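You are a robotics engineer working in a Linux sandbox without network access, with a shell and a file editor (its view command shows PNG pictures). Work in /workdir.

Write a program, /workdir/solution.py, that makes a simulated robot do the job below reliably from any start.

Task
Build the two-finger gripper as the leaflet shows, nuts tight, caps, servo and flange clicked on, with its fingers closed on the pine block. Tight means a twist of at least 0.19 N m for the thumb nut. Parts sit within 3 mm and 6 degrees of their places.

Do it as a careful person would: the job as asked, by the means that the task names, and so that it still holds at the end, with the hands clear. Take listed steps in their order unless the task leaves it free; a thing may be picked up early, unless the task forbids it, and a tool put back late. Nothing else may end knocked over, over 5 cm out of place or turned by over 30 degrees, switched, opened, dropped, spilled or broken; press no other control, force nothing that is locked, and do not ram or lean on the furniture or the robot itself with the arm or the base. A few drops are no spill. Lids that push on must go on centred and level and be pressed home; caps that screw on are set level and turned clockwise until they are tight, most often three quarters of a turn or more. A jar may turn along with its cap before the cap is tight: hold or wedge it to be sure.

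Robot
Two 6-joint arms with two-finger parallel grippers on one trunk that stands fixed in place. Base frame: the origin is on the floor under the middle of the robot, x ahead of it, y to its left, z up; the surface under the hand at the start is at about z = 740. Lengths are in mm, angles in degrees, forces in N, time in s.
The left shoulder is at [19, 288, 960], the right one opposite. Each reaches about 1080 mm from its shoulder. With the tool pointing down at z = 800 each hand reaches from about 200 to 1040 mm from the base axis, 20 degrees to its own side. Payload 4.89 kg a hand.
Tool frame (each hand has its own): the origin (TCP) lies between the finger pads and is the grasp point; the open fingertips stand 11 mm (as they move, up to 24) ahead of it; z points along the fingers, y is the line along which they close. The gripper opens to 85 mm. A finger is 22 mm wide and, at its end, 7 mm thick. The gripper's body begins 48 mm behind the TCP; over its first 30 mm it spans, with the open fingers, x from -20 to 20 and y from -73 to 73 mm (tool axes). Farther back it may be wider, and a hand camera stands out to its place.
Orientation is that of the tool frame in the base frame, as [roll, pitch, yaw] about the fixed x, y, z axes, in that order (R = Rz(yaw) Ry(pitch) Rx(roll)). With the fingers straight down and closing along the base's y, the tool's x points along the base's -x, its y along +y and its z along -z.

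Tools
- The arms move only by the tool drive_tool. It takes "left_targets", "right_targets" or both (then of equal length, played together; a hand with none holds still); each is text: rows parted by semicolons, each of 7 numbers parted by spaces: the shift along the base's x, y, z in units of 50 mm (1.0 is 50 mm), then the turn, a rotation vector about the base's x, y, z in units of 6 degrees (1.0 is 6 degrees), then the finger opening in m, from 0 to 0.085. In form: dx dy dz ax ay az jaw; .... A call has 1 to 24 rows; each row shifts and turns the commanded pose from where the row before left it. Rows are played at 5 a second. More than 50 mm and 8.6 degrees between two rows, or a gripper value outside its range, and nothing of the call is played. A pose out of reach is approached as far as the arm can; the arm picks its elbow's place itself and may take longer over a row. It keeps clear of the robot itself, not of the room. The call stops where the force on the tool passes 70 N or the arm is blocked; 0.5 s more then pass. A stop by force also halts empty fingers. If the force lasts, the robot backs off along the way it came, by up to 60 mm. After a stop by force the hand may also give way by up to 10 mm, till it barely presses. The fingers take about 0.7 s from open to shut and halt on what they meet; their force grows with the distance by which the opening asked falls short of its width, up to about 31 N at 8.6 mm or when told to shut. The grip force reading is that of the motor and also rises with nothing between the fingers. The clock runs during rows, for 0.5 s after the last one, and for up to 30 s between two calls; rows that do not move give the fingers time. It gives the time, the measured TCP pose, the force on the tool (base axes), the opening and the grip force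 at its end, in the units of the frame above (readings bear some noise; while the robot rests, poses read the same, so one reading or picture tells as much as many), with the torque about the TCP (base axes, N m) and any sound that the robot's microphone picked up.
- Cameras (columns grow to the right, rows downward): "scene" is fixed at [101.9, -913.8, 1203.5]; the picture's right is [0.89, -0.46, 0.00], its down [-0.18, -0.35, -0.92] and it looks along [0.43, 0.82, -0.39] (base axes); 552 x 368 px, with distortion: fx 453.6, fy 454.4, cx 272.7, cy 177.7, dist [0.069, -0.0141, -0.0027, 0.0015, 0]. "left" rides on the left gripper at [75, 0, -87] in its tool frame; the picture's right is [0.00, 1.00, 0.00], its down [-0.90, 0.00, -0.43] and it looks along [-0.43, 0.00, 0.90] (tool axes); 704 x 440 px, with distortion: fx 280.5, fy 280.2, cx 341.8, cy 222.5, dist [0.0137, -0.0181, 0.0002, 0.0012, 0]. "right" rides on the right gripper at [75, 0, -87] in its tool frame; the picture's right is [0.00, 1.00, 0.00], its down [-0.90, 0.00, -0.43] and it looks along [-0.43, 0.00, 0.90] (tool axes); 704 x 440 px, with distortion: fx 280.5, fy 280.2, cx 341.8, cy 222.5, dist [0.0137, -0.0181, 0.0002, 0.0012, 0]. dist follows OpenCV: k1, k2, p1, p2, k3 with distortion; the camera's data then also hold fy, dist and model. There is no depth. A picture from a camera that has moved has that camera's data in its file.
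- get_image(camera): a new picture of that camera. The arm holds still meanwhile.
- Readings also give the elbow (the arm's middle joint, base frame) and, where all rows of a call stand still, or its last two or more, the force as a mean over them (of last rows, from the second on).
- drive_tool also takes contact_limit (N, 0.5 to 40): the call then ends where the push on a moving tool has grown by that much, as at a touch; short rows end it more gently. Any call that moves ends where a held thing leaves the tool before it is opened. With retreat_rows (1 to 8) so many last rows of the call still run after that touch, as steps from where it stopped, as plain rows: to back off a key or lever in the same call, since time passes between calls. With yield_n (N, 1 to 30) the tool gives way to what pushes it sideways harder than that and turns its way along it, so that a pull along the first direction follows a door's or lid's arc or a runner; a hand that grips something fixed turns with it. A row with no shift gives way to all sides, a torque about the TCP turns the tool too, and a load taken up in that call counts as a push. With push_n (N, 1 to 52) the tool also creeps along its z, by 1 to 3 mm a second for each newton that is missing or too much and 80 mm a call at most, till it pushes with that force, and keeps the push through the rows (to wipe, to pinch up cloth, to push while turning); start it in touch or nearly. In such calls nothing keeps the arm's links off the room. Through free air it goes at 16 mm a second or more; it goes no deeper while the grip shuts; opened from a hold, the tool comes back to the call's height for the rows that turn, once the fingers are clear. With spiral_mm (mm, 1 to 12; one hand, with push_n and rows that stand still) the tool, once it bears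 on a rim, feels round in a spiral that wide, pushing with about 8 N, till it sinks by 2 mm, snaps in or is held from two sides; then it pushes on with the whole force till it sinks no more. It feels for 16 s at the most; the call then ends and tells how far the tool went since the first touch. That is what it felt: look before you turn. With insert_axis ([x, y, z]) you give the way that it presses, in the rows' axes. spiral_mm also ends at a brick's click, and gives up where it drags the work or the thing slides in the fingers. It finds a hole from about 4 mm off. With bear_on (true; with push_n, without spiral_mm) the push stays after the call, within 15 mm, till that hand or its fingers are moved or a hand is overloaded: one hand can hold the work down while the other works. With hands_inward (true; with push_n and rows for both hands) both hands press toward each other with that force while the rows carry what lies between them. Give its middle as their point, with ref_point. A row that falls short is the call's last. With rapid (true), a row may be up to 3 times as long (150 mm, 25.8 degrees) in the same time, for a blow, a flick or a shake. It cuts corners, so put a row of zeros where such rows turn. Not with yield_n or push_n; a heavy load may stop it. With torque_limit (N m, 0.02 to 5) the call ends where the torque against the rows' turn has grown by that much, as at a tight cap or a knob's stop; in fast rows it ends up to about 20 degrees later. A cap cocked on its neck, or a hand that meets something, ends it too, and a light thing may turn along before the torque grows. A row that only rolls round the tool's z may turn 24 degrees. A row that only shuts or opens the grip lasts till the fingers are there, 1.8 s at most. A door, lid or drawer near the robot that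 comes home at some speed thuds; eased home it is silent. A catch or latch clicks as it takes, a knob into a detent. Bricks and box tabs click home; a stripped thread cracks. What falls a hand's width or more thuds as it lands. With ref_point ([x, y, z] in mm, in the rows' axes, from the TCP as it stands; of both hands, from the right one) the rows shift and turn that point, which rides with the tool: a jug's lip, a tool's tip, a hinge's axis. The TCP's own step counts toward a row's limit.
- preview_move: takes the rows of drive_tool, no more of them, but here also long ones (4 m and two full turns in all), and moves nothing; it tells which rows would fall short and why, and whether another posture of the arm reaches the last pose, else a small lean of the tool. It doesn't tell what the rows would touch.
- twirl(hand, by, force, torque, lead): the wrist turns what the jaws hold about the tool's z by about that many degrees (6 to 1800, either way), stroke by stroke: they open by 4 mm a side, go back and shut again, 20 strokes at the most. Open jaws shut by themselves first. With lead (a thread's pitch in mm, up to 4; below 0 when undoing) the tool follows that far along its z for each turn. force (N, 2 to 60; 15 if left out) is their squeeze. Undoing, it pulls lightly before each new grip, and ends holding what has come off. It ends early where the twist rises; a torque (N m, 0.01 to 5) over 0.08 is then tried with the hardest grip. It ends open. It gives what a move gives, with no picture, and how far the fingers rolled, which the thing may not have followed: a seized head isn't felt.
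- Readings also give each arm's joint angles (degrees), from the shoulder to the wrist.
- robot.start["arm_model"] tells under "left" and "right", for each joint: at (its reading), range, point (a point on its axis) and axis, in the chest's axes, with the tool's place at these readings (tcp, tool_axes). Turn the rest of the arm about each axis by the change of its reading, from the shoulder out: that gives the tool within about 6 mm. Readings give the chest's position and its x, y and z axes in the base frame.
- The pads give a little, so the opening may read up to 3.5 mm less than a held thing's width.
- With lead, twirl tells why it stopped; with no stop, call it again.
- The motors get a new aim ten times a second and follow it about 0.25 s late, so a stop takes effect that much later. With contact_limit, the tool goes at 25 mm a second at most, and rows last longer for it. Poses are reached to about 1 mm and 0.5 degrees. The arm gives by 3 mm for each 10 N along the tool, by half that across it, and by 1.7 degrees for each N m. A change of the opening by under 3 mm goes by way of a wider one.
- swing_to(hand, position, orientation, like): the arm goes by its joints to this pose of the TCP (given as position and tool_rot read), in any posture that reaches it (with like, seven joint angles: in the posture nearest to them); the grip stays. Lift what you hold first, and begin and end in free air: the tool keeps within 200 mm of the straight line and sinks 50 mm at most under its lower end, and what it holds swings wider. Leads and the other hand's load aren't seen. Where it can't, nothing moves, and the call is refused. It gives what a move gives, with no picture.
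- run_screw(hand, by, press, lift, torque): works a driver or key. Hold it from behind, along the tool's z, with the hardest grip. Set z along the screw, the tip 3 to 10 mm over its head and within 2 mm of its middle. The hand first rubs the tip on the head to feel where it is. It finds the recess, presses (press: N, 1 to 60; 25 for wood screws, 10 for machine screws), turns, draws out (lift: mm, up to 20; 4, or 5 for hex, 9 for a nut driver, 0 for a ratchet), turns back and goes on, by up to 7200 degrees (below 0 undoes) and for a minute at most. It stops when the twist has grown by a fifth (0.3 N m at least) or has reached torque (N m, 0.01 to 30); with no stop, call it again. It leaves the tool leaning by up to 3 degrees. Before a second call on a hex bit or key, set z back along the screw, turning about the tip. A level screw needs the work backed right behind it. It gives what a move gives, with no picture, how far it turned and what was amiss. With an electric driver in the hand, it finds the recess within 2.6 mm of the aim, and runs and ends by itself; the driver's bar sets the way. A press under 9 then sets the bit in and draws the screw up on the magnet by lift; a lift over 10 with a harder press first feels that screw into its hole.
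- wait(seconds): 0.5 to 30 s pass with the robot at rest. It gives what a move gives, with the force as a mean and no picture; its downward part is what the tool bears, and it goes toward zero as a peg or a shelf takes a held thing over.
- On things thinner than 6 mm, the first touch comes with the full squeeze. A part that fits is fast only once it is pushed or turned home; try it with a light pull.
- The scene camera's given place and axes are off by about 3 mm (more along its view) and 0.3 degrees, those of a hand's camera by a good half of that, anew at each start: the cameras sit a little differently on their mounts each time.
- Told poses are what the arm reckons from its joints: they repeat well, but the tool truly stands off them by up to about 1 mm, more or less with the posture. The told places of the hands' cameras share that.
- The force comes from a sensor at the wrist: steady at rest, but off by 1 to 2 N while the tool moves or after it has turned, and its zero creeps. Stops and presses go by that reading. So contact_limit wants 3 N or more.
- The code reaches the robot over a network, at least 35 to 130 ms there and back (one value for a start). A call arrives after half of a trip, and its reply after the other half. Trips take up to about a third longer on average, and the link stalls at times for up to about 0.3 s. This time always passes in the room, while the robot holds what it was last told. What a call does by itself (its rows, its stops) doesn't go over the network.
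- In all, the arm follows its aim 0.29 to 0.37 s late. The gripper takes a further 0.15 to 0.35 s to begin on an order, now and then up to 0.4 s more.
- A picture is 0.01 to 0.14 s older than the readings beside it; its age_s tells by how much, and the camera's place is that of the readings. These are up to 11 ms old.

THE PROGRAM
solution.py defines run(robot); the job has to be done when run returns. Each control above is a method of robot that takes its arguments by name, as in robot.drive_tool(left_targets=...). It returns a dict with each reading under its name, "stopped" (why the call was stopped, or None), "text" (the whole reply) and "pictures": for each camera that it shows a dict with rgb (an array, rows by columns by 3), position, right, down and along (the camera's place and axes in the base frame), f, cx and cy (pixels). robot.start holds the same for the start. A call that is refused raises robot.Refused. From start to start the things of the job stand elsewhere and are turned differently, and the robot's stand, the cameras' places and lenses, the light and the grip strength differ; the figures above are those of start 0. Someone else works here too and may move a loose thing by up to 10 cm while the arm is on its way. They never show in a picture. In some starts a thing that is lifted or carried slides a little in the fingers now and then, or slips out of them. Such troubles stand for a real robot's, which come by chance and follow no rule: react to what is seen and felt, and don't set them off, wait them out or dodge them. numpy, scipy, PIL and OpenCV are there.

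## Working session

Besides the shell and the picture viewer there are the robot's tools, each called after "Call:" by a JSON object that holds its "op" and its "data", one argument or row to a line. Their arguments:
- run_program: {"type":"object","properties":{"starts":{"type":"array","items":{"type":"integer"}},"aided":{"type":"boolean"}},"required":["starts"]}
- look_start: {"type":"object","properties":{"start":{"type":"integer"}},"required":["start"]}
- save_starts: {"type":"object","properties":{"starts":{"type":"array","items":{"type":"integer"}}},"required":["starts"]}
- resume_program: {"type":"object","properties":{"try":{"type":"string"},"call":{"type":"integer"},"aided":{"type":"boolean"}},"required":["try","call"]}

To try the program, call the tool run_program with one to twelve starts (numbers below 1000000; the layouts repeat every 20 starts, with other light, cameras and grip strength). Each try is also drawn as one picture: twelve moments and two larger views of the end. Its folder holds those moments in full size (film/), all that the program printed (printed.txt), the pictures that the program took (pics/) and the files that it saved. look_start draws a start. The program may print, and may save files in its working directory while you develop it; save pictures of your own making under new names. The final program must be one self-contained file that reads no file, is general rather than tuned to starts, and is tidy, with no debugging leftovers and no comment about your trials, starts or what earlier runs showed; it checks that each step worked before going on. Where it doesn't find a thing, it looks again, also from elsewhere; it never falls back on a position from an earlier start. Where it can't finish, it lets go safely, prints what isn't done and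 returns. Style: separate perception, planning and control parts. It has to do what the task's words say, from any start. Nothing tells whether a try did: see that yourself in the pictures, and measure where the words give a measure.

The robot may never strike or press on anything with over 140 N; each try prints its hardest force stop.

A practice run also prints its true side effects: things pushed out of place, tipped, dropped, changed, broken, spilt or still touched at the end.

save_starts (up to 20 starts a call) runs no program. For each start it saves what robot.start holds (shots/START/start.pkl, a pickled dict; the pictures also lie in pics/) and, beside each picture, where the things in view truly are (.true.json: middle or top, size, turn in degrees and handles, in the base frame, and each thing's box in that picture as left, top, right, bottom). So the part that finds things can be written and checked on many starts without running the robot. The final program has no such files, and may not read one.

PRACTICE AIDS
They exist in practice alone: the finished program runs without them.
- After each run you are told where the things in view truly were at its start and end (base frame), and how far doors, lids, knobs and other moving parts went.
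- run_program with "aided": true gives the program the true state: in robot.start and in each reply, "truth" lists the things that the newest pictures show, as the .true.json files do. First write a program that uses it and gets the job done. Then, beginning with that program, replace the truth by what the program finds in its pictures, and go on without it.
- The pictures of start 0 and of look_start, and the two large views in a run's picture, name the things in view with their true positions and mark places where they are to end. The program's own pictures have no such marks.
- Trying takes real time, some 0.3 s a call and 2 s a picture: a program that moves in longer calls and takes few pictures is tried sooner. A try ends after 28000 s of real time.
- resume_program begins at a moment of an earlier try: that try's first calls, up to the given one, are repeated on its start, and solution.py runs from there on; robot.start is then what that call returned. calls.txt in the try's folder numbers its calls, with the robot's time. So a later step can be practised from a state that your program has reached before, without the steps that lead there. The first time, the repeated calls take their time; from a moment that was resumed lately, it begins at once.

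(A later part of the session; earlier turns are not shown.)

```bash
cd /workdir; ls; wc -l src/*; cat src/a_head.py src/b_geom.py
```

```text
dev.py
devlib.py
fitdev.py
make.py
mot.txt
pics
runs
shapes_dev.py
shots
solution.py
src
start0
t1.py
t10.py
t2.py
t3.py
t4.py
t5.py
t6.py
t7.py
t8.py
t9.py
tmp
   12 src/a_head.py
  235 src/b_geom.py
  140 src/c_kit.py
  204 src/d_view.py
  243 src/e_find.py
   45 src/f_close.py
  225 src/g_plan.py
  145 src/h_arm.py
  234 src/i_build.py
  103 src/z_dev.py
 1586 total
"""Builds the two-finger gripper kit on its test bed and closes it on the pine block.

The file has four parts: geometry (the kit's shapes), perception, planning and control.
Lengths are in mm, angles in degrees, forces in N. Poses are 4 x 4 matrices.
"""
import itertools
import math

import cv2
import numpy as np
from scipy.spatial.transform import Rotation

# ======================================================================================
# Geometry
# ======================================================================================

GREEN, RED, BLUE, WARM, PALE, METAL, DARK, HOLE, MIRROR = range(1, 10)


def pose(x=0.0, y=0.0, z=0.0, yaw=0.0):
    c, s = math.cos(math.radians(yaw)), math.sin(math.radians(yaw))
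    return np.array([[c, -s, 0, x], [s, c, 0, y], [0, 0, 1, z], [0, 0, 0, 1.0]])


def twist(shift=(0, 0, 0), turn=(0, 0, 0)):
    """A pose from a shift and a rotation vector."""
    T = np.eye(4)
    T[:3, :3] = cv2.Rodrigues(np.radians(np.array(turn, float)))[0]
    T[:3, 3] = shift
    return T


def turn_of(T):
    return np.degrees(Rotation.from_matrix(T[:3, :3]).as_rotvec())


def inverse(T):
    out = np.eye(4)
    out[:3, :3] = T[:3, :3].T
    out[:3, 3] = -T[:3, :3].T @ T[:3, 3]
    return out


def carry(T, points):
    return np.asarray(points, float) @ T[:3, :3].T + T[:3, 3]


def yaw_of(T):
    return math.degrees(math.atan2(T[1, 0] - T[0, 1], T[0, 0] + T[1, 1]))


def tilt_of(T):
    return math.degrees(math.acos(min(1.0, max(-1.0, T[2, 2]))))


def wrap(angle, period=360.0):
    return (angle + period / 2) % period - period / 2


def arc(cx, cy, radius, start, end, count):
    a = np.radians(np.linspace(start, end, count))
    return np.stack([cx + radius * np.cos(a), cy + radius * np.sin(a)], 1)


def circle(cx, cy, radius, count=32):
    return arc(cx, cy, radius, 0, 360, count + 1)[:-1]


def rectangle(x0, x1, y0, y1, corner=0.0, count=5):
    if corner <= 0:
        return np.array([[x1, y1], [x0, y1], [x0, y0], [x1, y0]], float)
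    r = corner
    return np.vstack([arc(x1 - r, y1 - r, r, 0, 90, count), arc(x0 + r, y1 - r, r, 90, 180, count),
                      arc(x0 + r, y0 + r, r, 180, 270, count), arc(x1 - r, y0 + r, r, 270, 360, count)])


def round_hull(discs):
    """The outline round discs (x, y, radius) that are listed anticlockwise."""
    leaves = []
    for (x0, y0, r0), (x1, y1, r1) in zip(discs, discs[1:] + discs[:1]):
        lean = math.acos((r0 - r1) / math.hypot(x1 - x0, y1 - y0))
        leaves.append(math.degrees(math.atan2(y1 - y0, x1 - x0) - lean))
    pieces = []
    for k, (x, y, r) in enumerate(discs):
        span = (leaves[k] - leaves[k - 1]) % 360
        pieces.append(arc(x, y, r, leaves[k - 1], leaves[k - 1] + span, 2 + int(span / 17)))
    return np.vstack(pieces)


def teeth(first, pitch, count, flank):
    """The outline of a row of teeth; flank lists (radius, half width) from root to tip."""
    side = np.array(flank, float)
    tooth = np.vstack([side * [1, -1], side[::-1]])
    return np.vstack([tooth @ pose(yaw=first + k * pitch)[:2, :2].T for k in range(count)])


def mirrored(outline):
    return outline[::-1] * [1, -1]


def subdivided(ring, spacing):
    closed = np.vstack([ring, ring[:1]])
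    run = np.append(0, np.cumsum(np.linalg.norm(np.diff(closed, axis=0), axis=1)))
    at = np.arange(0, run[-1], spacing)
    return np.column_stack([np.interp(at, run, closed[:, k]) for k in (0, 1)])


def fill(canvas, polygon, value):
    cv2.fillPoly(canvas, [np.round(polygon * 16).astype(np.int32)], int(value), shift=4)


class Solid:
    """An outline drawn up from z0 to z1, with bevelled top edge and holes.

    weight, foot and rims tell how far its edges, its lowest edge and its holes' rims are trusted.
    """

    def __init__(self, outline, z0, z1, paint=None, holes=(), bevel=0.0, frame=None, weight=1.0, foot=0.5, rims=0.3):
        self.outline, self.z0, self.z1, self.paint, self.holes, self.bevel = outline, z0, z1, paint, holes, bevel
        self.upright = frame is None
        self.frame = np.eye(4) if frame is None else frame
        self.back = inverse(self.frame)
        self.weight, self.foot, self.rims = weight, foot, rims
        self.low = np.append(outline.min(0), z0 + 0.3)
        self.high = np.append(outline.max(0), z1 - max(bevel, 0.3))
        self.cell = max(0.15, float(np.ptp(outline, axis=0).max()) / 600)
        self.convex = len(cv2.convexHull(outline.astype(np.float32))) > 0.9 * len(outline)
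        mask = np.zeros(np.ceil((self.high - self.low)[1::-1] / self.cell).astype(int) + 5, np.uint8)
        for ring, value in [(outline, 1)] + [(hole, 0) for hole in holes]:
            fill(mask, (ring - self.low[:2]) / self.cell + 2, value)
        self.mask = cv2.distanceTransform(mask, cv2.DIST_L2, 3) > 1.2 + 0.3 / self.cell

    def at_height(self, ring, z):
        return carry(self.frame, np.column_stack([ring, np.full(len(ring), z)]))

    def edges(self, spacing):
        """Rows of point, tangent, both face normals, weight as outline and weight as crease."""
        up = np.array([0, 0, 1.0])
        rows = []

        def add(points, tangent, n1, n2, outline, crease):
            rest = np.concatenate([tangent, n1, n2, [outline, crease]])
            rows.append(np.hstack([points, np.tile(rest, (len(points), 1))]))

        def steps(length):
            n = max(1, int(length / spacing + 0.37))
            return ((np.arange(n) + 0.5) / n)[:, None]

        rings = [(self.outline, self.bevel, self.weight, True)]
        rings += [(hole[::-1], 0.0, self.rims, False) for hole in self.holes]
        for ring, bevel, weight, outer in rings:
            a = np.column_stack([ring, np.zeros(len(ring))])
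            d = np.roll(a, -1, 0) - a
            length = np.linalg.norm(d, axis=1)
            t = d / length[:, None]
            n = np.cross(t, up)
            height = self.z1 - bevel - self.z0
            for k in range(len(a)):
                line = a[k] + steps(length[k]) * d[k]
                if bevel:
                    slope = (n[k] + up) / math.sqrt(2)
                    add(line - bevel * n[k] + self.z1 * up, t[k], up, slope, weight, 0.4 * weight)
                    add(line + (self.z1 - bevel) * up, t[k], slope, n[k], weight, 0)
                else:
                    add(line + self.z1 * up, t[k], up, n[k], weight, 0.7 * weight)
                if outer:
                    add(line + self.z0 * up, t[k], n[k], -up, weight * self.foot, 0)
                    add(a[k] + (self.z0 + steps(height) * height) * up, up, n[k - 1], n[k], weight, 0)
        rows = np.vstack(rows)
        rows[:, :3] = carry(self.frame, rows[:, :3])
        for k in (3, 6, 9):
            rows[:, k:k + 3] = rows[:, k:k + 3] @ self.frame[:3, :3].T
        return rows[rows[:, 12] > 0]

    def covers(self, xy):
        at = np.round((xy - self.low[:2]) / self.cell + 2).astype(int)
        rows, columns = self.mask.shape
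        return self.mask[np.clip(at[..., 1], 0, rows - 1), np.clip(at[..., 0], 0, columns - 1)]

    def hides(self, points, eye):
        p = carry(self.back, points)
        d = carry(self.back, eye) - p
        d[np.abs(d) < 1e-6] = 1e-6
        ta, tb = (self.low - p) / d, (self.high - p) / d
        near = np.maximum(np.minimum(ta, tb).max(1), 0)
        far = np.minimum(np.maximum(ta, tb).min(1), 1)
        hit = near < far
        if hit.any():
            t = near[hit, None] + (far - near)[hit, None] * np.linspace(0.02, 0.98, 12)
            hit[hit] = self.covers(p[hit, None, :2] + t[..., None] * d[hit, None, :2]).any(1)
        return hit

    def skin(self, spacing):
        """Points all over the faces that a hand coming from above can meet."""
        rim = np.vstack([subdivided(ring, spacing) for ring in [self.outline, *self.holes]])
        if not self.upright:
            layers = np.linspace(self.z0, self.z1, 2 + int((self.z1 - self.z0) / spacing))
            return np.vstack([self.at_height(rim, z) for z in layers])
        grid = np.mgrid[self.low[0]:self.high[0]:2 * spacing, self.low[1]:self.high[1]:2 * spacing].reshape(2, -1).T
        return self.at_height(np.vstack([rim, grid[self.covers(grid)]]), self.z1)


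class Model:
    """A rigid thing made of solids, listed from the bottom up."""

    def __init__(self, solids, spacing=1.2):
        self.solids = solids
        self.paints = list(dict.fromkeys(solid.paint for solid in solids if solid.paint != MIRROR))
        rows = np.vstack([solid.edges(spacing) for solid in solids])
        self.points, self.tangents, self.n1, self.n2 = (rows[:, k:k + 3] for k in (0, 3, 6, 9))
        self.as_outline, self.as_crease = rows[:, 12], rows[:, 13]
        self.skin = np.vstack([solid.skin(2 * spacing) for solid in solids])
        self.corners = np.vstack([s.at_height(s.outline, z) for s in solids for z in (s.z0, s.z1)])
        self.low, self.high = self.corners.min(0), self.corners.max(0)
        self.middle = (self.low + self.high) / 2
        self.radius = float(np.linalg.norm(self.corners[:, :2] - self.middle[:2], axis=1).max())

    def hides(self, points, eye):
        hidden = np.zeros(len(points), bool)
        for solid in self.solids:
            hidden |= solid.hides(points, eye)
        return hidden

    def seen_from(self, eye):
        """Indices and weights of the edge samples that show from a point of the model's frame."""
        sight = eye - self.points
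        a, b = (self.n1 * sight).sum(1) > 0, (self.n2 * sight).sum(1) > 0
        weight = np.where(a != b, self.as_outline, self.as_crease * a)
        index = np.flatnonzero(weight > 0)
        index = index[~self.hides(self.points[index], eye)]
        return index, weight[index]

    def draw(self, canvas, to_pixels, paint=None):
        """Paints the model as seen from above: flat in one paint, or in its own with holes open."""
        for solid in self.solids:
            heights = np.linspace(solid.z0, solid.z1, 2 if solid.convex else 4)
            layers = [to_pixels(solid.at_height(solid.outline, z)) for z in heights]
            top = layers[-1]
            if solid.convex:
                layers = [cv2.convexHull(np.vstack(layers).astype(np.float32))[:, 0]]
            for layer in layers:
                fill(canvas, layer, paint or (MIRROR if solid.paint == METAL else solid.paint))
            if paint is None and solid.upright:
                fill(canvas, top, solid.paint)
                for hole in solid.holes if solid.paint != DARK else ():
                    fill(canvas, to_pixels(solid.at_height(hole, solid.z1)), HOLE)
        return canvas
```

```bash
cd /workdir; cat src/c_kit.py
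```

```text
# ======================================================================================
# The kit. The bed's frame lies on the table between the gear pins, with x toward the
# pocket and y toward the blue finger. A part's frame lies in its underside.
# ======================================================================================

PLATE, LINK_TOP, FINGER_TOP, SHOULDER, COVER_TOP, NEST_TOP = 16.3, 26.3, 36.3, 27.2, 35.2, 26.7
GEAR_PIN, LINK_PIN, PINION_PIN, FLANGE_PINS = (0.0, 24.0), (37.05, 12.0), (-37.1, 12.0), (-116.1, 12.0)
STUDS, POCKET = (-82.1, 58.05), 164.3
LINK_LENGTH, BLADE = 55.0, (98.6, 13.9)
OPEN_ANGLE, SHUT_ANGLE = 42.0, 30.0
BLUE_TOOTH, RED_TOOTH, GEAR_PITCH, PINION_PITCH = 60.0, 63.75, 22.5, 36.0


def pin(x, y, radius, z0, z1, paint=METAL, weight=0.6, bevel=1.0):
    return Solid(circle(x, y, radius, 20), z0, z1, paint, bevel=bevel, weight=weight, foot=0.3)


def bed_model():
    half = np.vstack([arc(82, 46, 14, 0, 90, 4), [[-5, 58], [-125.8, 27], [-128.5, 24.5], [-130, 20]]])
    solids = [Solid(rectangle(-150, 230, -87.9, 87.9), 0, 10, WARM, foot=0, weight=0.7),
              Solid(np.vstack([half, mirrored(half)]), 10, PLATE, METAL, foot=0),
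              Solid(rectangle(106.1, 222.2, -70, 70, 6), 10, NEST_TOP, METAL, foot=0, rims=0,
                    holes=[rectangle(116, 212.6, -29, 29)]),
              pin(*PINION_PIN, 4, PLATE, LINK_TOP, weight=1)]
    for side in (1, -1):
        for (x, y), top in ((GEAR_PIN, LINK_TOP), (LINK_PIN, LINK_TOP), (FLANGE_PINS, 30.6)):
            solids.append(pin(x, side * y, 4, PLATE, top, weight=1))
    for x in STUDS:
        solids += [pin(x, 0, 6, PLATE, SHOULDER, weight=1, bevel=0), pin(x, 0, 3.9, SHOULDER, 43.55, weight=1)]
    return Model(solids, 2.0)


def gear_model(first_tooth, paint):
    neck = math.degrees(math.asin(8 / 20.4))
    outline = np.vstack([arc(LINK_LENGTH, 0, 8, -90, 90, 11), arc(0, 0, 20.4, neck, first_tooth - 10, 5),
                         teeth(first_tooth, GEAR_PITCH, 12, [(20.3, 2.5), (23.5, 2.43), (26.5, 1.07)]),
                         arc(0, 0, 20.4, first_tooth + 11 * GEAR_PITCH + 10, 360 - neck, 4)])
    return Model([Solid(outline, 0, 10, paint, holes=[circle(0, 0, 4.6)]), pin(LINK_LENGTH, 0, 4, 10, 28.5)])


def link_model():
    outline = round_hull([(0, 0, 8), (LINK_LENGTH, 0, 8)])
    return Model([Solid(outline, 0, 10, METAL, holes=[circle(0, 0, 4.6)]), pin(LINK_LENGTH, 0, 4, 10, 28.5)])


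def pinion_model():
    outline = teeth(0, PINION_PITCH, 10, [(11.3, 2.08), (14.5, 2.39), (17.4, 1.05)])
    return Model([Solid(outline, 0, 10, WARM), pin(0, 0, 4.9, 10, 25.3, WARM)])


def finger_model(paint, flip):
    outline = flip(round_hull([(0, 0, 9.45), (111.5, 13.8, 5.95), (37, 12, 9.45)]))
    blade = flip(rectangle(BLADE[0] - 15.35, BLADE[0] + 15.35, BLADE[1] - 3.5, BLADE[1] + 3.5))
    return Model([Solid(outline, 0, 10, paint, holes=[flip(circle(0, 0, 4.6)), flip(circle(37, 12, 4.6))]),
                  Solid(blade, 10, 32, paint, foot=0.2)])


def cover_model():
    holes = [circle(-82.1, 0, 4.6), circle(58, 0, 4.8), circle(*PINION_PIN, 5.7)]
    return Model([Solid(rectangle(-94, 70, -27, 27, 12), 0, 8, DARK, holes=holes, rims=0.6),
                  pin(-15, 12, 3, 8, 14.8)], 1.6)


def servo_model():
    outline = rectangle(-11.4, 30.4, -11.45, 11.45, 1.5, 3)
    return Model([Solid(outline, 0, 14, DARK, weight=0.7), Solid(outline, 14, 30, WARM, foot=0, weight=0.5),
                  Solid(outline, 30, 39.7, DARK, foot=0), pin(0, 0, 6.7, 39.7, 41.5, PALE, 1.5, 0)])


def flange_model():
    upright = twist((-10.2, 0, 26), (0, -90, 0))
    return Model([Solid(circle(0, 0, 12), 7.7, 11.4, MIRROR, frame=upright, weight=0.3),
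                  Solid(circle(0, 0, 26, 48), 0, 7.7, MIRROR, frame=upright, foot=1),
                  Solid(rectangle(-10.2, 9.8, -22, 22), 0, 26, METAL, [circle(0, y, 4.3) for y in (12, -12)],
                        foot=0.2, rims=1),
                  Solid(rectangle(-17.4, -10.7, -11, 11), 48, 49.5, METAL, weight=0)])


class Kind:
    """A kind of part. period is the turn after which it looks the same, 0 if it is round.

    A grasp is (x, y, yaw, width, height of the fingertips, cost); a yaw of None stands for any.
    """

    def __init__(self, name, model, grasps, period=360.0):
        self.name, self.model, self.grasps, self.period = name, model, grasps, period


def along(xs, width, tips):
    return [(x, 0, 0, width, tips, abs(x - xs[0]) / 5) for x in xs]


def finger_grasps(side):
    return [(37.47, side * 8.96, side * 8.85, 25.2, 1.5, 0), (BLADE[0], side * BLADE[1], 0, 7, 13, 12)]


RED_GEAR = Kind("red gear link", gear_model(RED_TOOTH, RED), along((35, 39, 45), 16, 1.5))
BLUE_GEAR = Kind("blue gear link", gear_model(BLUE_TOOTH, BLUE), along((35, 39, 45), 16, 1.5))
LINK = Kind("plain link", link_model(), along((27, 32, 22, 38, 45), 16, 1.5))
PINION = Kind("drive pinion", pinion_model(), [(0, 0, None, 9.8, 12, 0)], PINION_PITCH)
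COVER = Kind("gear cover", cover_model(), along((-12, -25, 1, -40, 16), 54, 1.5))
NUT = Kind("thumb nut", Model([Solid(circle(0, 0, 12.85, 48), 0, 18, WARM, [circle(0, 0, 4.4)], foot=0, rims=0.7)]),
           [(0, 0, None, 25.7, 4, 0), (0, 0, None, 25.7, 11.5, 6)], 0)
FLANGE = Kind("flange", flange_model(), [(2.5, 0, 180, 44, tips, cost) for tips, cost in ((6, 0), (13, 2), (19, 6))])
SERVO = Kind("servo", servo_model(), [(9.5, 0, 0, 22.9, 14, 0), (9.5, 0, 90, 41.8, 14, 3), (9.5, 0, 0, 22.9, 28, 5)])
RED_FINGER = Kind("red finger", finger_model(RED, np.array), finger_grasps(1))
BLUE_FINGER = Kind("blue finger", finger_model(BLUE, mirrored), finger_grasps(-1))
CAP = Kind("pivot cap", Model([Solid(circle(0, 0, 8, 40), 0, 15.5, WARM, bevel=1.9)]), [(0, 0, None, 16, 3, 0)], 0)
PAD = Kind("finger pad", Model([Solid(rectangle(-21, 21, -9.9, 9.9, 3), 0, 24, DARK,
                                      [rectangle(-16.2, 16.2, -4.25, 4.25)], rims=0.5)]),
           [(0, 0, 0, 19.8, 6, 0), (0, 0, 0, 19.8, 13, 2), (0, 0, 90, 42, 6, 3), (0, 0, 90, 42, 13, 5)], 180.0)
BLOCK = Kind("pine block", Model([Solid(rectangle(-46.5, 46.5, -27.5, 27.5), 0, 93, WARM)], 2.5),
             along((0, 18, -18), 55, 62), 180.0)
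KINDS = (RED_GEAR, BLUE_GEAR, LINK, PINION, COVER, NUT, FLANGE, SERVO, RED_FINGER, BLUE_FINGER, CAP, PAD, BLOCK)

BED = bed_model()
LEAFLET = Model([Solid(np.array([[0, 0], [282, 0], [141, 276.0]]), -214, 214, METAL, foot=1,
                       frame=twist(turn=(90, 0, 0)))], 4.0)


# The hand's frame lies in the TCP with z up the fingers and the camera toward -x.
TOOL_TO_HAND = np.diag([-1.0, 1.0, -1.0, 1.0])
WIDE_OPEN = 85.0


def tip_reach(opening):
    """How far the fingertips stand ahead of the TCP."""
    return math.sqrt(57.15 ** 2 - (opening / 2 - 5.5) ** 2) - 32.4


def hand_boxes(narrow, wide):
    """Boxes (x0, x1, y0, y1, z0, z1) that hold the hand at all openings between the two."""
    tip = -tip_reach(narrow)
    boxes = [(-20, 20, -36, 36, 48, 78), (-20, 20, -73, 73, 52, 78), (-45, 45, -45, 45, 78, 200),
             (-100, -30, -28, 28, 66, 120), (-65, 65, -65, 65, 170, 300)]
    for half_x, inner, outer, low, high in ((11, 0, 7.5, 0, 38), (8, 0, 14, 5, 38), (19.5, -1, 17, 38, 70),
                                            (14, 0, 32, 42, 70)):
        y0, y1 = narrow / 2 + inner, wide / 2 + outer
        boxes += [(-half_x, half_x, y0, y1, tip + low, tip + high), (-half_x, half_x, -y1, -y0, tip + low, tip + high)]
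    return np.array(boxes, float)
```

```bash
cd /workdir; cat src/g_plan.py src/h_arm.py
```

```text
# ======================================================================================
# Planning: the leaflet's steps
# ======================================================================================

class Step:
    """One part to mount.

    seat(mounted) is its pose on the bed, which may follow the parts named in rests_on; lead_in is
    how far above its seat it can first touch; finish is "drop", "click" or "screw".
    """

    def __init__(self, name, kind, seat, lead_in, finish="drop", rests_on=()):
        self.name, self.kind, self.seat = name, kind, seat
        self.lead_in, self.finish, self.rests_on = lead_in, finish, rests_on


def pinion_seat(mounted):
    """The pinion turned so that a gap of it faces the blue gear's nearest tooth."""
    toward = math.degrees(math.atan2(PINION_PIN[1] - GEAR_PIN[1], PINION_PIN[0] - GEAR_PIN[0]))
    past = wrap(BLUE_TOOTH + yaw_of(mounted["blue gear link"].pose) - toward, GEAR_PITCH)
    return pose(*PINION_PIN, PLATE, toward + 180 + PINION_PITCH / 2 - past * PINION_PITCH / GEAR_PITCH)


def finger_seat(colour, side):
    def seat(mounted):
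        a, b = (carry(mounted[f"{colour} {link} link"].pose, (LINK_LENGTH, 0, 0)) for link in ("gear", "plain"))
        yaw = math.degrees(math.atan2(b[1] - a[1], b[0] - a[0]) - math.atan2(-side * 12, 37))
        return pose(*(a + b)[:2] / 2, LINK_TOP, yaw) @ pose(-18.5, side * 6)
    return seat


def leaflet_steps():
    def fixed(*where):
        return lambda mounted: pose(*where)

    def turned_as(name, x, y, sense=1):
        return lambda mounted: pose(x, y, PLATE, sense * yaw_of(mounted[name].pose))

    def on_finger(name, x, y):
        return lambda mounted: mounted[name].pose @ pose(x, y, FINGER_TOP - LINK_TOP)

    sides = (("red", -1), ("blue", 1))
    steps = [Step("red gear link", RED_GEAR, fixed(GEAR_PIN[0], -GEAR_PIN[1], PLATE, -OPEN_ANGLE), 10),
             Step("blue gear link", BLUE_GEAR, turned_as("red gear link", *GEAR_PIN, -1), 10,
                  rests_on=["red gear link"])]
    steps += [Step(f"{colour} plain link", LINK, turned_as(f"{colour} gear link", LINK_PIN[0], side * LINK_PIN[1]), 10)
              for colour, side in sides]
    steps += [Step("drive pinion", PINION, pinion_seat, 10, rests_on=["blue gear link"]),
              Step("gear cover", COVER, fixed(0, 0, SHOULDER), 16.4)]
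    steps += [Step(f"{which} thumb nut", NUT, fixed(x, 0, COVER_TOP), 8.4, "screw")
              for which, x in zip(("rear", "front"), STUDS)]
    steps += [Step("flange", FLANGE, fixed(FLANGE_PINS[0], 0, PLATE), 14.3, "click"),
              Step("servo", SERVO, fixed(*PINION_PIN, COVER_TOP), 6.8, "click")]
    steps += [Step(f"{colour} finger", kind, finger_seat(colour, side), 18.5,
                   rests_on=[f"{colour} gear link", f"{colour} plain link"])
              for (colour, side), kind in zip(sides, (RED_FINGER, BLUE_FINGER))]
    steps += [Step(f"{which} {colour} cap", CAP, on_finger(f"{colour} finger", x, -side * y), 8.5, "click",
                   [f"{colour} finger"]) for colour, side in sides for which, x, y in (("rear", 0, 0), ("front", 37, 12))]
    steps += [Step(f"{colour} pad", PAD, on_finger(f"{colour} finger", BLADE[0], -side * BLADE[1]), 22,
                   rests_on=[f"{colour} finger"]) for colour, side in sides]
    return steps + [Step("pine block", BLOCK, fixed(POCKET, 0, 10), 16.7)]


# ======================================================================================
# Planning: reach, grasps and ways
# ======================================================================================

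def raised(T, height):
    return pose(z=height) @ T


class Reach:
    """Where one arm can hold its hand, fingers down."""

    WRIST_TURN, WRIST_HEIGHT, WRIST_OFFSET = 160.0, 242.0, 133.8

    def __init__(self, base):
        self.base, self.side = np.array(base[:2], float), math.copysign(1, base[1])

    def heading(self, xy):
        """The yaw at which the last joint stands in the middle of its range."""
        dx, dy = xy[:2] - self.base
        aside = math.asin(min(1.0, self.WRIST_OFFSET / math.hypot(dx, dy)))
        return math.degrees(math.atan2(dy, dx) + self.side * aside)

    def wrist_turn(self, H):
        return wrap(yaw_of(H) - self.heading(H[:2, 3]))

    def radius(self, H):
        return float(np.linalg.norm(H[:2, 3] + self.WRIST_HEIGHT * H[:2, 2] - self.base))

    def lowest(self, H):
        """How low the hand can go here before the arm meets the robot's body."""
        inside = 277 - self.radius(H)
        return 790 + 2 * inside if inside > 0 else -math.inf

    def allows(self, H):
        return abs(self.wrist_turn(H)) < self.WRIST_TURN and self.radius(H) < 885 and H[2, 3] > self.lowest(H)


def nearby(points, xy, distance=190.0):
    return points[np.linalg.norm(points[:, :2] - xy[:2], axis=1) < distance]


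def box_gaps(H, boxes, points):
    """For each point and box of the hand: the gap sideways, and the point's height over the box's underside."""
    q = carry(inverse(H), points)[:, None]
    dx = np.maximum(boxes[:, 0] - q[..., 0], q[..., 0] - boxes[:, 1]).clip(0)
    dy = np.maximum(boxes[:, 2] - q[..., 1], q[..., 1] - boxes[:, 3]).clip(0)
    return np.hypot(dx, dy), q[..., 2] - boxes[:, 4]


def room(H, boxes, points):
    """The least gap sideways that the hand keeps as it comes down to a pose."""
    gap, over = box_gaps(H, boxes, points[points[:, 2] > H[2, 3] + boxes[:, 4].min() - 5])
    return float(gap[over > -0.7].min(initial=50))


def clear_height(H, boxes, points, margin=14.0):
    """The lowest height of the TCP here at which the hand is well clear of the points."""
    gap, over = box_gaps(H, boxes, nearby(points, H[:2, 3]))
    return H[2, 3] + margin + float(over[gap < margin].max(initial=-1000))


def crowding(gap):
    return 0.5 * max(0.0, 6 - gap) ** 2 + (60 if gap < 1 else 0) + (200 if gap <= 0 else 0)


def with_load(boxes, kind, held):
    corners = carry(held, kind.model.corners)
    return np.vstack([boxes, np.column_stack([corners.min(0), corners.max(0)]).ravel()])


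class Grasp:
    """A way to hold a part: pinch is the frame between the fingertips, in the part's frame."""

    def __init__(self, pinch, width, cost):
        self.width, self.cost = width, cost
        self.hand = raised(pinch, tip_reach(width - 1))
        self.pinch = pinch

    def boxes(self, gap):
        return hand_boxes(self.width - 1, min(self.width + 2 * gap, WIDE_OPEN))

    def held(self, hand, T):
        """The pose in the hand of a part that stood at T, once the jaws have centred it."""
        seen = inverse(hand) @ T @ self.pinch
        pitch = math.degrees(math.atan2(seen[0, 2], seen[2, 2]))
        return twist((seen[0, 3], 0, seen[2, 3]), (0, pitch, 0)) @ inverse(self.pinch)


def grasps_of(kind):
    for x, y, yaw, width, tips, cost in kind.grasps:
        turns = [(turn, 0) for turn in range(0, 360, 15)] if yaw is None else [(yaw, 0), (yaw + 180, 3)]
        for turn, extra in turns:
            yield Grasp(pose(x, y, tips, turn), width, cost + extra)


def best_spin(reach, step, seat, held, width, points):
    """The turn of a part on its seat that suits the hand best, with its cost."""
    boxes = hand_boxes(width - 1, width + 6)
    options = [(math.inf, 0.0)]
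    for spin in np.arange(0, 360, step.kind.period or 15):
        H = seat @ pose(yaw=spin) @ inverse(held)
        if reach.allows(H):
            strain = abs(reach.wrist_turn(H)) / (10 if step.finish == "screw" else 80)
            options.append((crowding(room(H, boxes, points)) + strain, spin))
    return min(options)


class Pick:
    def __init__(self, cost, side, thing, grasp, gap):
        self.cost, self.side, self.thing, self.grasp, self.gap = cost, side, thing, grasp, gap

    @property
    def hand(self):
        return self.thing.pose @ self.grasp.hand


def best_pick(scene, reaches, step, things, now):
    """The cheapest way to take one of these things and mount it; now holds the busy hand's side and pose."""
    seat = scene.bed @ step.seat(scene.mounted)
    picks, placing = [], {}
    for thing in things:
        points = scene.obstacles(without=thing)
        at_thing, at_seat = nearby(points, thing.middle), nearby(points, seat[:2, 3], 260)
        for grasp in grasps_of(step.kind):
            H = thing.pose @ grasp.hand
            sides = [side for side, reach in reaches.items() if reach.allows(H)]
            if not sides:
                continue
            tight, gap = min((crowding(room(H, grasp.boxes(gap), at_thing)) + cost, gap)
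                             for gap, cost in ((6, 0), (3, 3)))
            for side in sides:
                reach = reaches[side]
                key = (side, grasp.width, grasp.cost) + (() if step.kind in (CAP, NUT, PINION) else (yaw_of(grasp.pinch),))
                if key not in placing:
                    placing[key] = best_spin(reach, step, seat, inverse(grasp.hand), grasp.width, at_seat)[0]
                cost = grasp.cost + tight + placing[key] + max(0, reach.radius(H) - 560) / 25
                cost += abs(wrap(yaw_of(H) - yaw_of(now[1]))) / 60 if side == now[0] else 2 + abs(reach.wrist_turn(H)) / 60
                picks.append(Pick(cost, side, thing, grasp, gap))
    return min((pick for pick in picks if pick.cost < math.inf), key=lambda pick: pick.cost, default=None)


def way(scene, reach, start, goal, boxes):
    """Poses that lead up, across (straight or by a corner) and down to the goal, clear of all things."""
    points = scene.obstacles()
    yaws = [reach.heading(H[:2, 3]) + reach.wrist_turn(H) for H in (start, goal)]
    leans = [turn_of(pose(yaw=-yaw) @ H) for yaw, H in zip(yaws, (start, goal))]
    a, b = start[:2, 3], goal[:2, 3]
    options = []
    for corner in [None] + [np.array([x, y]) for x in (380, 480) for y in (a[1], b[1])]:
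        line = np.array([a, b] if corner is None else [a, corner, b])
        run = np.append(0, np.cumsum(np.linalg.norm(np.diff(line, axis=0), axis=1) + 1e-3))
        shares = np.linspace(0, 1, 2 + int(max(run[-1] / 14, abs(yaws[1] - yaws[0]) / 8)))
        path = [pose(np.interp(s * run[-1], run, line[:, 0]), np.interp(s * run[-1], run, line[:, 1]), scene.level,
                     yaws[0] + s * (yaws[1] - yaws[0])) @ twist(turn=leans[0] + s * (leans[1] - leans[0])) for s in shares]
        height = max(max(clear_height(H, boxes, points), reach.lowest(H)) for H in path)
        height = max(height, scene.level + 14 - boxes[:, 4].min())
        options.append((run[-1] + 4 * height, height, shares, path))
        if height < scene.level + 190:
            break
    _, height, shares, path = min(options, key=lambda option: option[0])
    ends = max(height, start[2, 3]), max(height, goal[2, 3])
    return [raised(H, ends[0] + s * (ends[1] - ends[0]) - scene.level) for s, H in zip(shares, path)]
# ======================================================================================
# Control: one arm
# ======================================================================================

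class Trouble(Exception):
    """Something didn't work as planned."""


class Link:
    """The robot and its newest readings."""

    def __init__(self, robot):
        self.robot, self.readings = robot, robot.start

    def call(self, name, **arguments):
        try:
            reply = getattr(self.robot, name)(**arguments)
        except self.robot.Refused as refusal:
            raise Trouble(f"{name} was refused: {refusal}") from refusal
        if "left_position" in reply:
            self.readings = reply
        return reply


def camera_axes(picture):
    u, _, vt = np.linalg.svd(np.column_stack([picture["right"], picture["down"], picture["along"]]))
    return u @ vt


class Arm:
    """Moves one hand. aim is the commanded pose; offset takes the arm's readings to the scene's frame."""

    def __init__(self, link, side):
        self.link, self.side = link, side
        start = link.readings
        self.reach = Reach(np.add(start["chest position"], start["arm_model"][side]["point"][0]))
        self.offset = np.zeros(3)
        self.aim, self.jaw = self.pose, min(self.opening, WIDE_OPEN)
        picture = start["pictures"][side]
        self.mount = twist(camera_axes(picture).T @ (picture["position"] - self.pose[:3, 3]))
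        self.tint = None

    @property
    def pose(self):
        T = twist(self.link.readings[self.side + "_position"] + self.offset)
        T[:3, :3] = Rotation.from_euler("xyz", self.link.readings[self.side + "_tool_rot"], degrees=True).as_matrix()
        return T @ TOOL_TO_HAND

    @property
    def opening(self):
        return float(self.link.readings[self.side + "_opening"])

    @property
    def force(self):
        return np.array(self.link.readings[self.side + "_ft_force"], float)

    def look(self):
        picture = self.link.call("get_image", camera=self.side)["pictures"][self.side]
        wrist = twist(self.pose[:3, 3])
        wrist[:3, :3] = camera_axes(picture)
        return View(picture, wrist @ self.mount, self.pose, self.opening)

    def play(self, poses, **options):
        """Plays one row for each pose; tells whether the hand got to the last one."""
        for first in range(0, len(poses), 24):
            chain = [self.aim] + poses[first:first + 24]
            rows = [[*(b[:3, 3] - a[:3, 3]) / 50, *turn_of(b @ inverse(a)) / 6, self.jaw / 1000]
                    for a, b in zip(chain, chain[1:])]
            text = "; ".join(" ".join(f"{value:.5f}" for value in row) for row in rows)
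            reply = self.link.call("drive_tool", **{self.side + "_targets": text}, **options)
            self.aim = chain[-1]
            if "push_n" in options:
                self.aim = self.pose
            elif reply["stopped"] or self._fell_short():
                self.aim = self._got_to(chain) if "contact_limit" in options else self.pose
                return False
        return True

    def _fell_short(self):
        lag = self.aim @ inverse(self.pose)
        far = np.linalg.norm(self.aim[:3, 3] - self.pose[:3, 3]) > 4 + 0.4 * np.linalg.norm(self.force)
        return far or np.linalg.norm(turn_of(lag)) > 3

    def _got_to(self, chain):
        """The commanded pose after a touch: on the rows' line, as far along as the hand got."""
        line = [T for a, b in zip(chain, chain[1:]) for T in self._steps(a, b, 0.2, 0.2)]
        here = self.pose[:3, 3]
        nearest = min([chain[0]] + line, key=lambda T: np.linalg.norm(T[:3, 3] - here))
        return nearest if np.linalg.norm(nearest[:3, 3] - here) < 3 else self.pose

    @staticmethod
    def _steps(start, goal, step, turn_step=8.0):
        shift, turn = goal[:3, 3] - start[:3, 3], turn_of(goal @ inverse(start))
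        count = max(1, math.ceil(max(np.linalg.norm(shift) / step, np.linalg.norm(turn) / turn_step)))
        poses = [twist(turn=turn * k / count) @ start for k in range(1, count + 1)]
        for k, T in enumerate(poses, 1):
            T[:3, 3] = start[:3, 3] + shift * k / count
        return poses

    def go(self, *goals, step=45.0, **options):
        """Moves in straight lines through the goals, with a rest at each corner."""
        poses = []
        for goal in goals:
            poses += poses[-1:] + self._steps(poses[-1] if poses else self.aim, goal, step)
        return self.play(poses, **options)

    def follow(self, path, goal):
        """Goes up to a path, along it and down to the goal."""
        across = [path[0]]
        for T, after in zip(path[1:], path[2:]):
            if len(self._steps(across[-1], after, 48, 8.4)) > 1:
                across += self._steps(across[-1], T, 48, 8.4)
        across += self._steps(across[-1], path[-1], 48, 8.4)
        return self.play(self._steps(self.aim, path[0], 45) + across + path[-1:] + self._steps(path[-1], goal, 40))

    def lower(self, distance, limit=5.0, step=5.0):
        """Goes straight down; tells whether it got there without a touch."""
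        return self.go(raised(self.aim, -distance), step=step, contact_limit=limit)

    def lift(self, distance, step=20.0):
        return self.go(raised(self.aim, distance), step=step)

    def settle(self, goal, tolerance=0.3, tries=6):
        """Corrects the commanded pose till the measured one lies on the goal, seen from above."""
        for attempt in range(tries):
            shift, turn = goal[:3, 3] - self.pose[:3, 3], turn_of(goal @ inverse(self.pose))
            if np.linalg.norm(shift[:2]) < tolerance and np.abs(turn).max() < tolerance:
                break
            gain = 0.6 if attempt else 0.8
            aim = twist(turn=gain * turn) @ self.aim
            aim[:3, 3] = self.aim[:3, 3] + gain * shift * (1, 1, 0)
            self.go(aim)

    def set_jaw(self, opening):
        self.jaw = min(max(opening, 0.0), WIDE_OPEN)
        self.play([self.aim])

    def grip(self, width):
        """Shuts the jaws with their full force; tells whether they hold something that wide."""
        self.jaw = max(0.0, width - 12)
        self.play([self.aim] * 3)
        return self.holds(width)

    def holds(self, width):
        return width - 4.5 < self.opening < width + 2
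```

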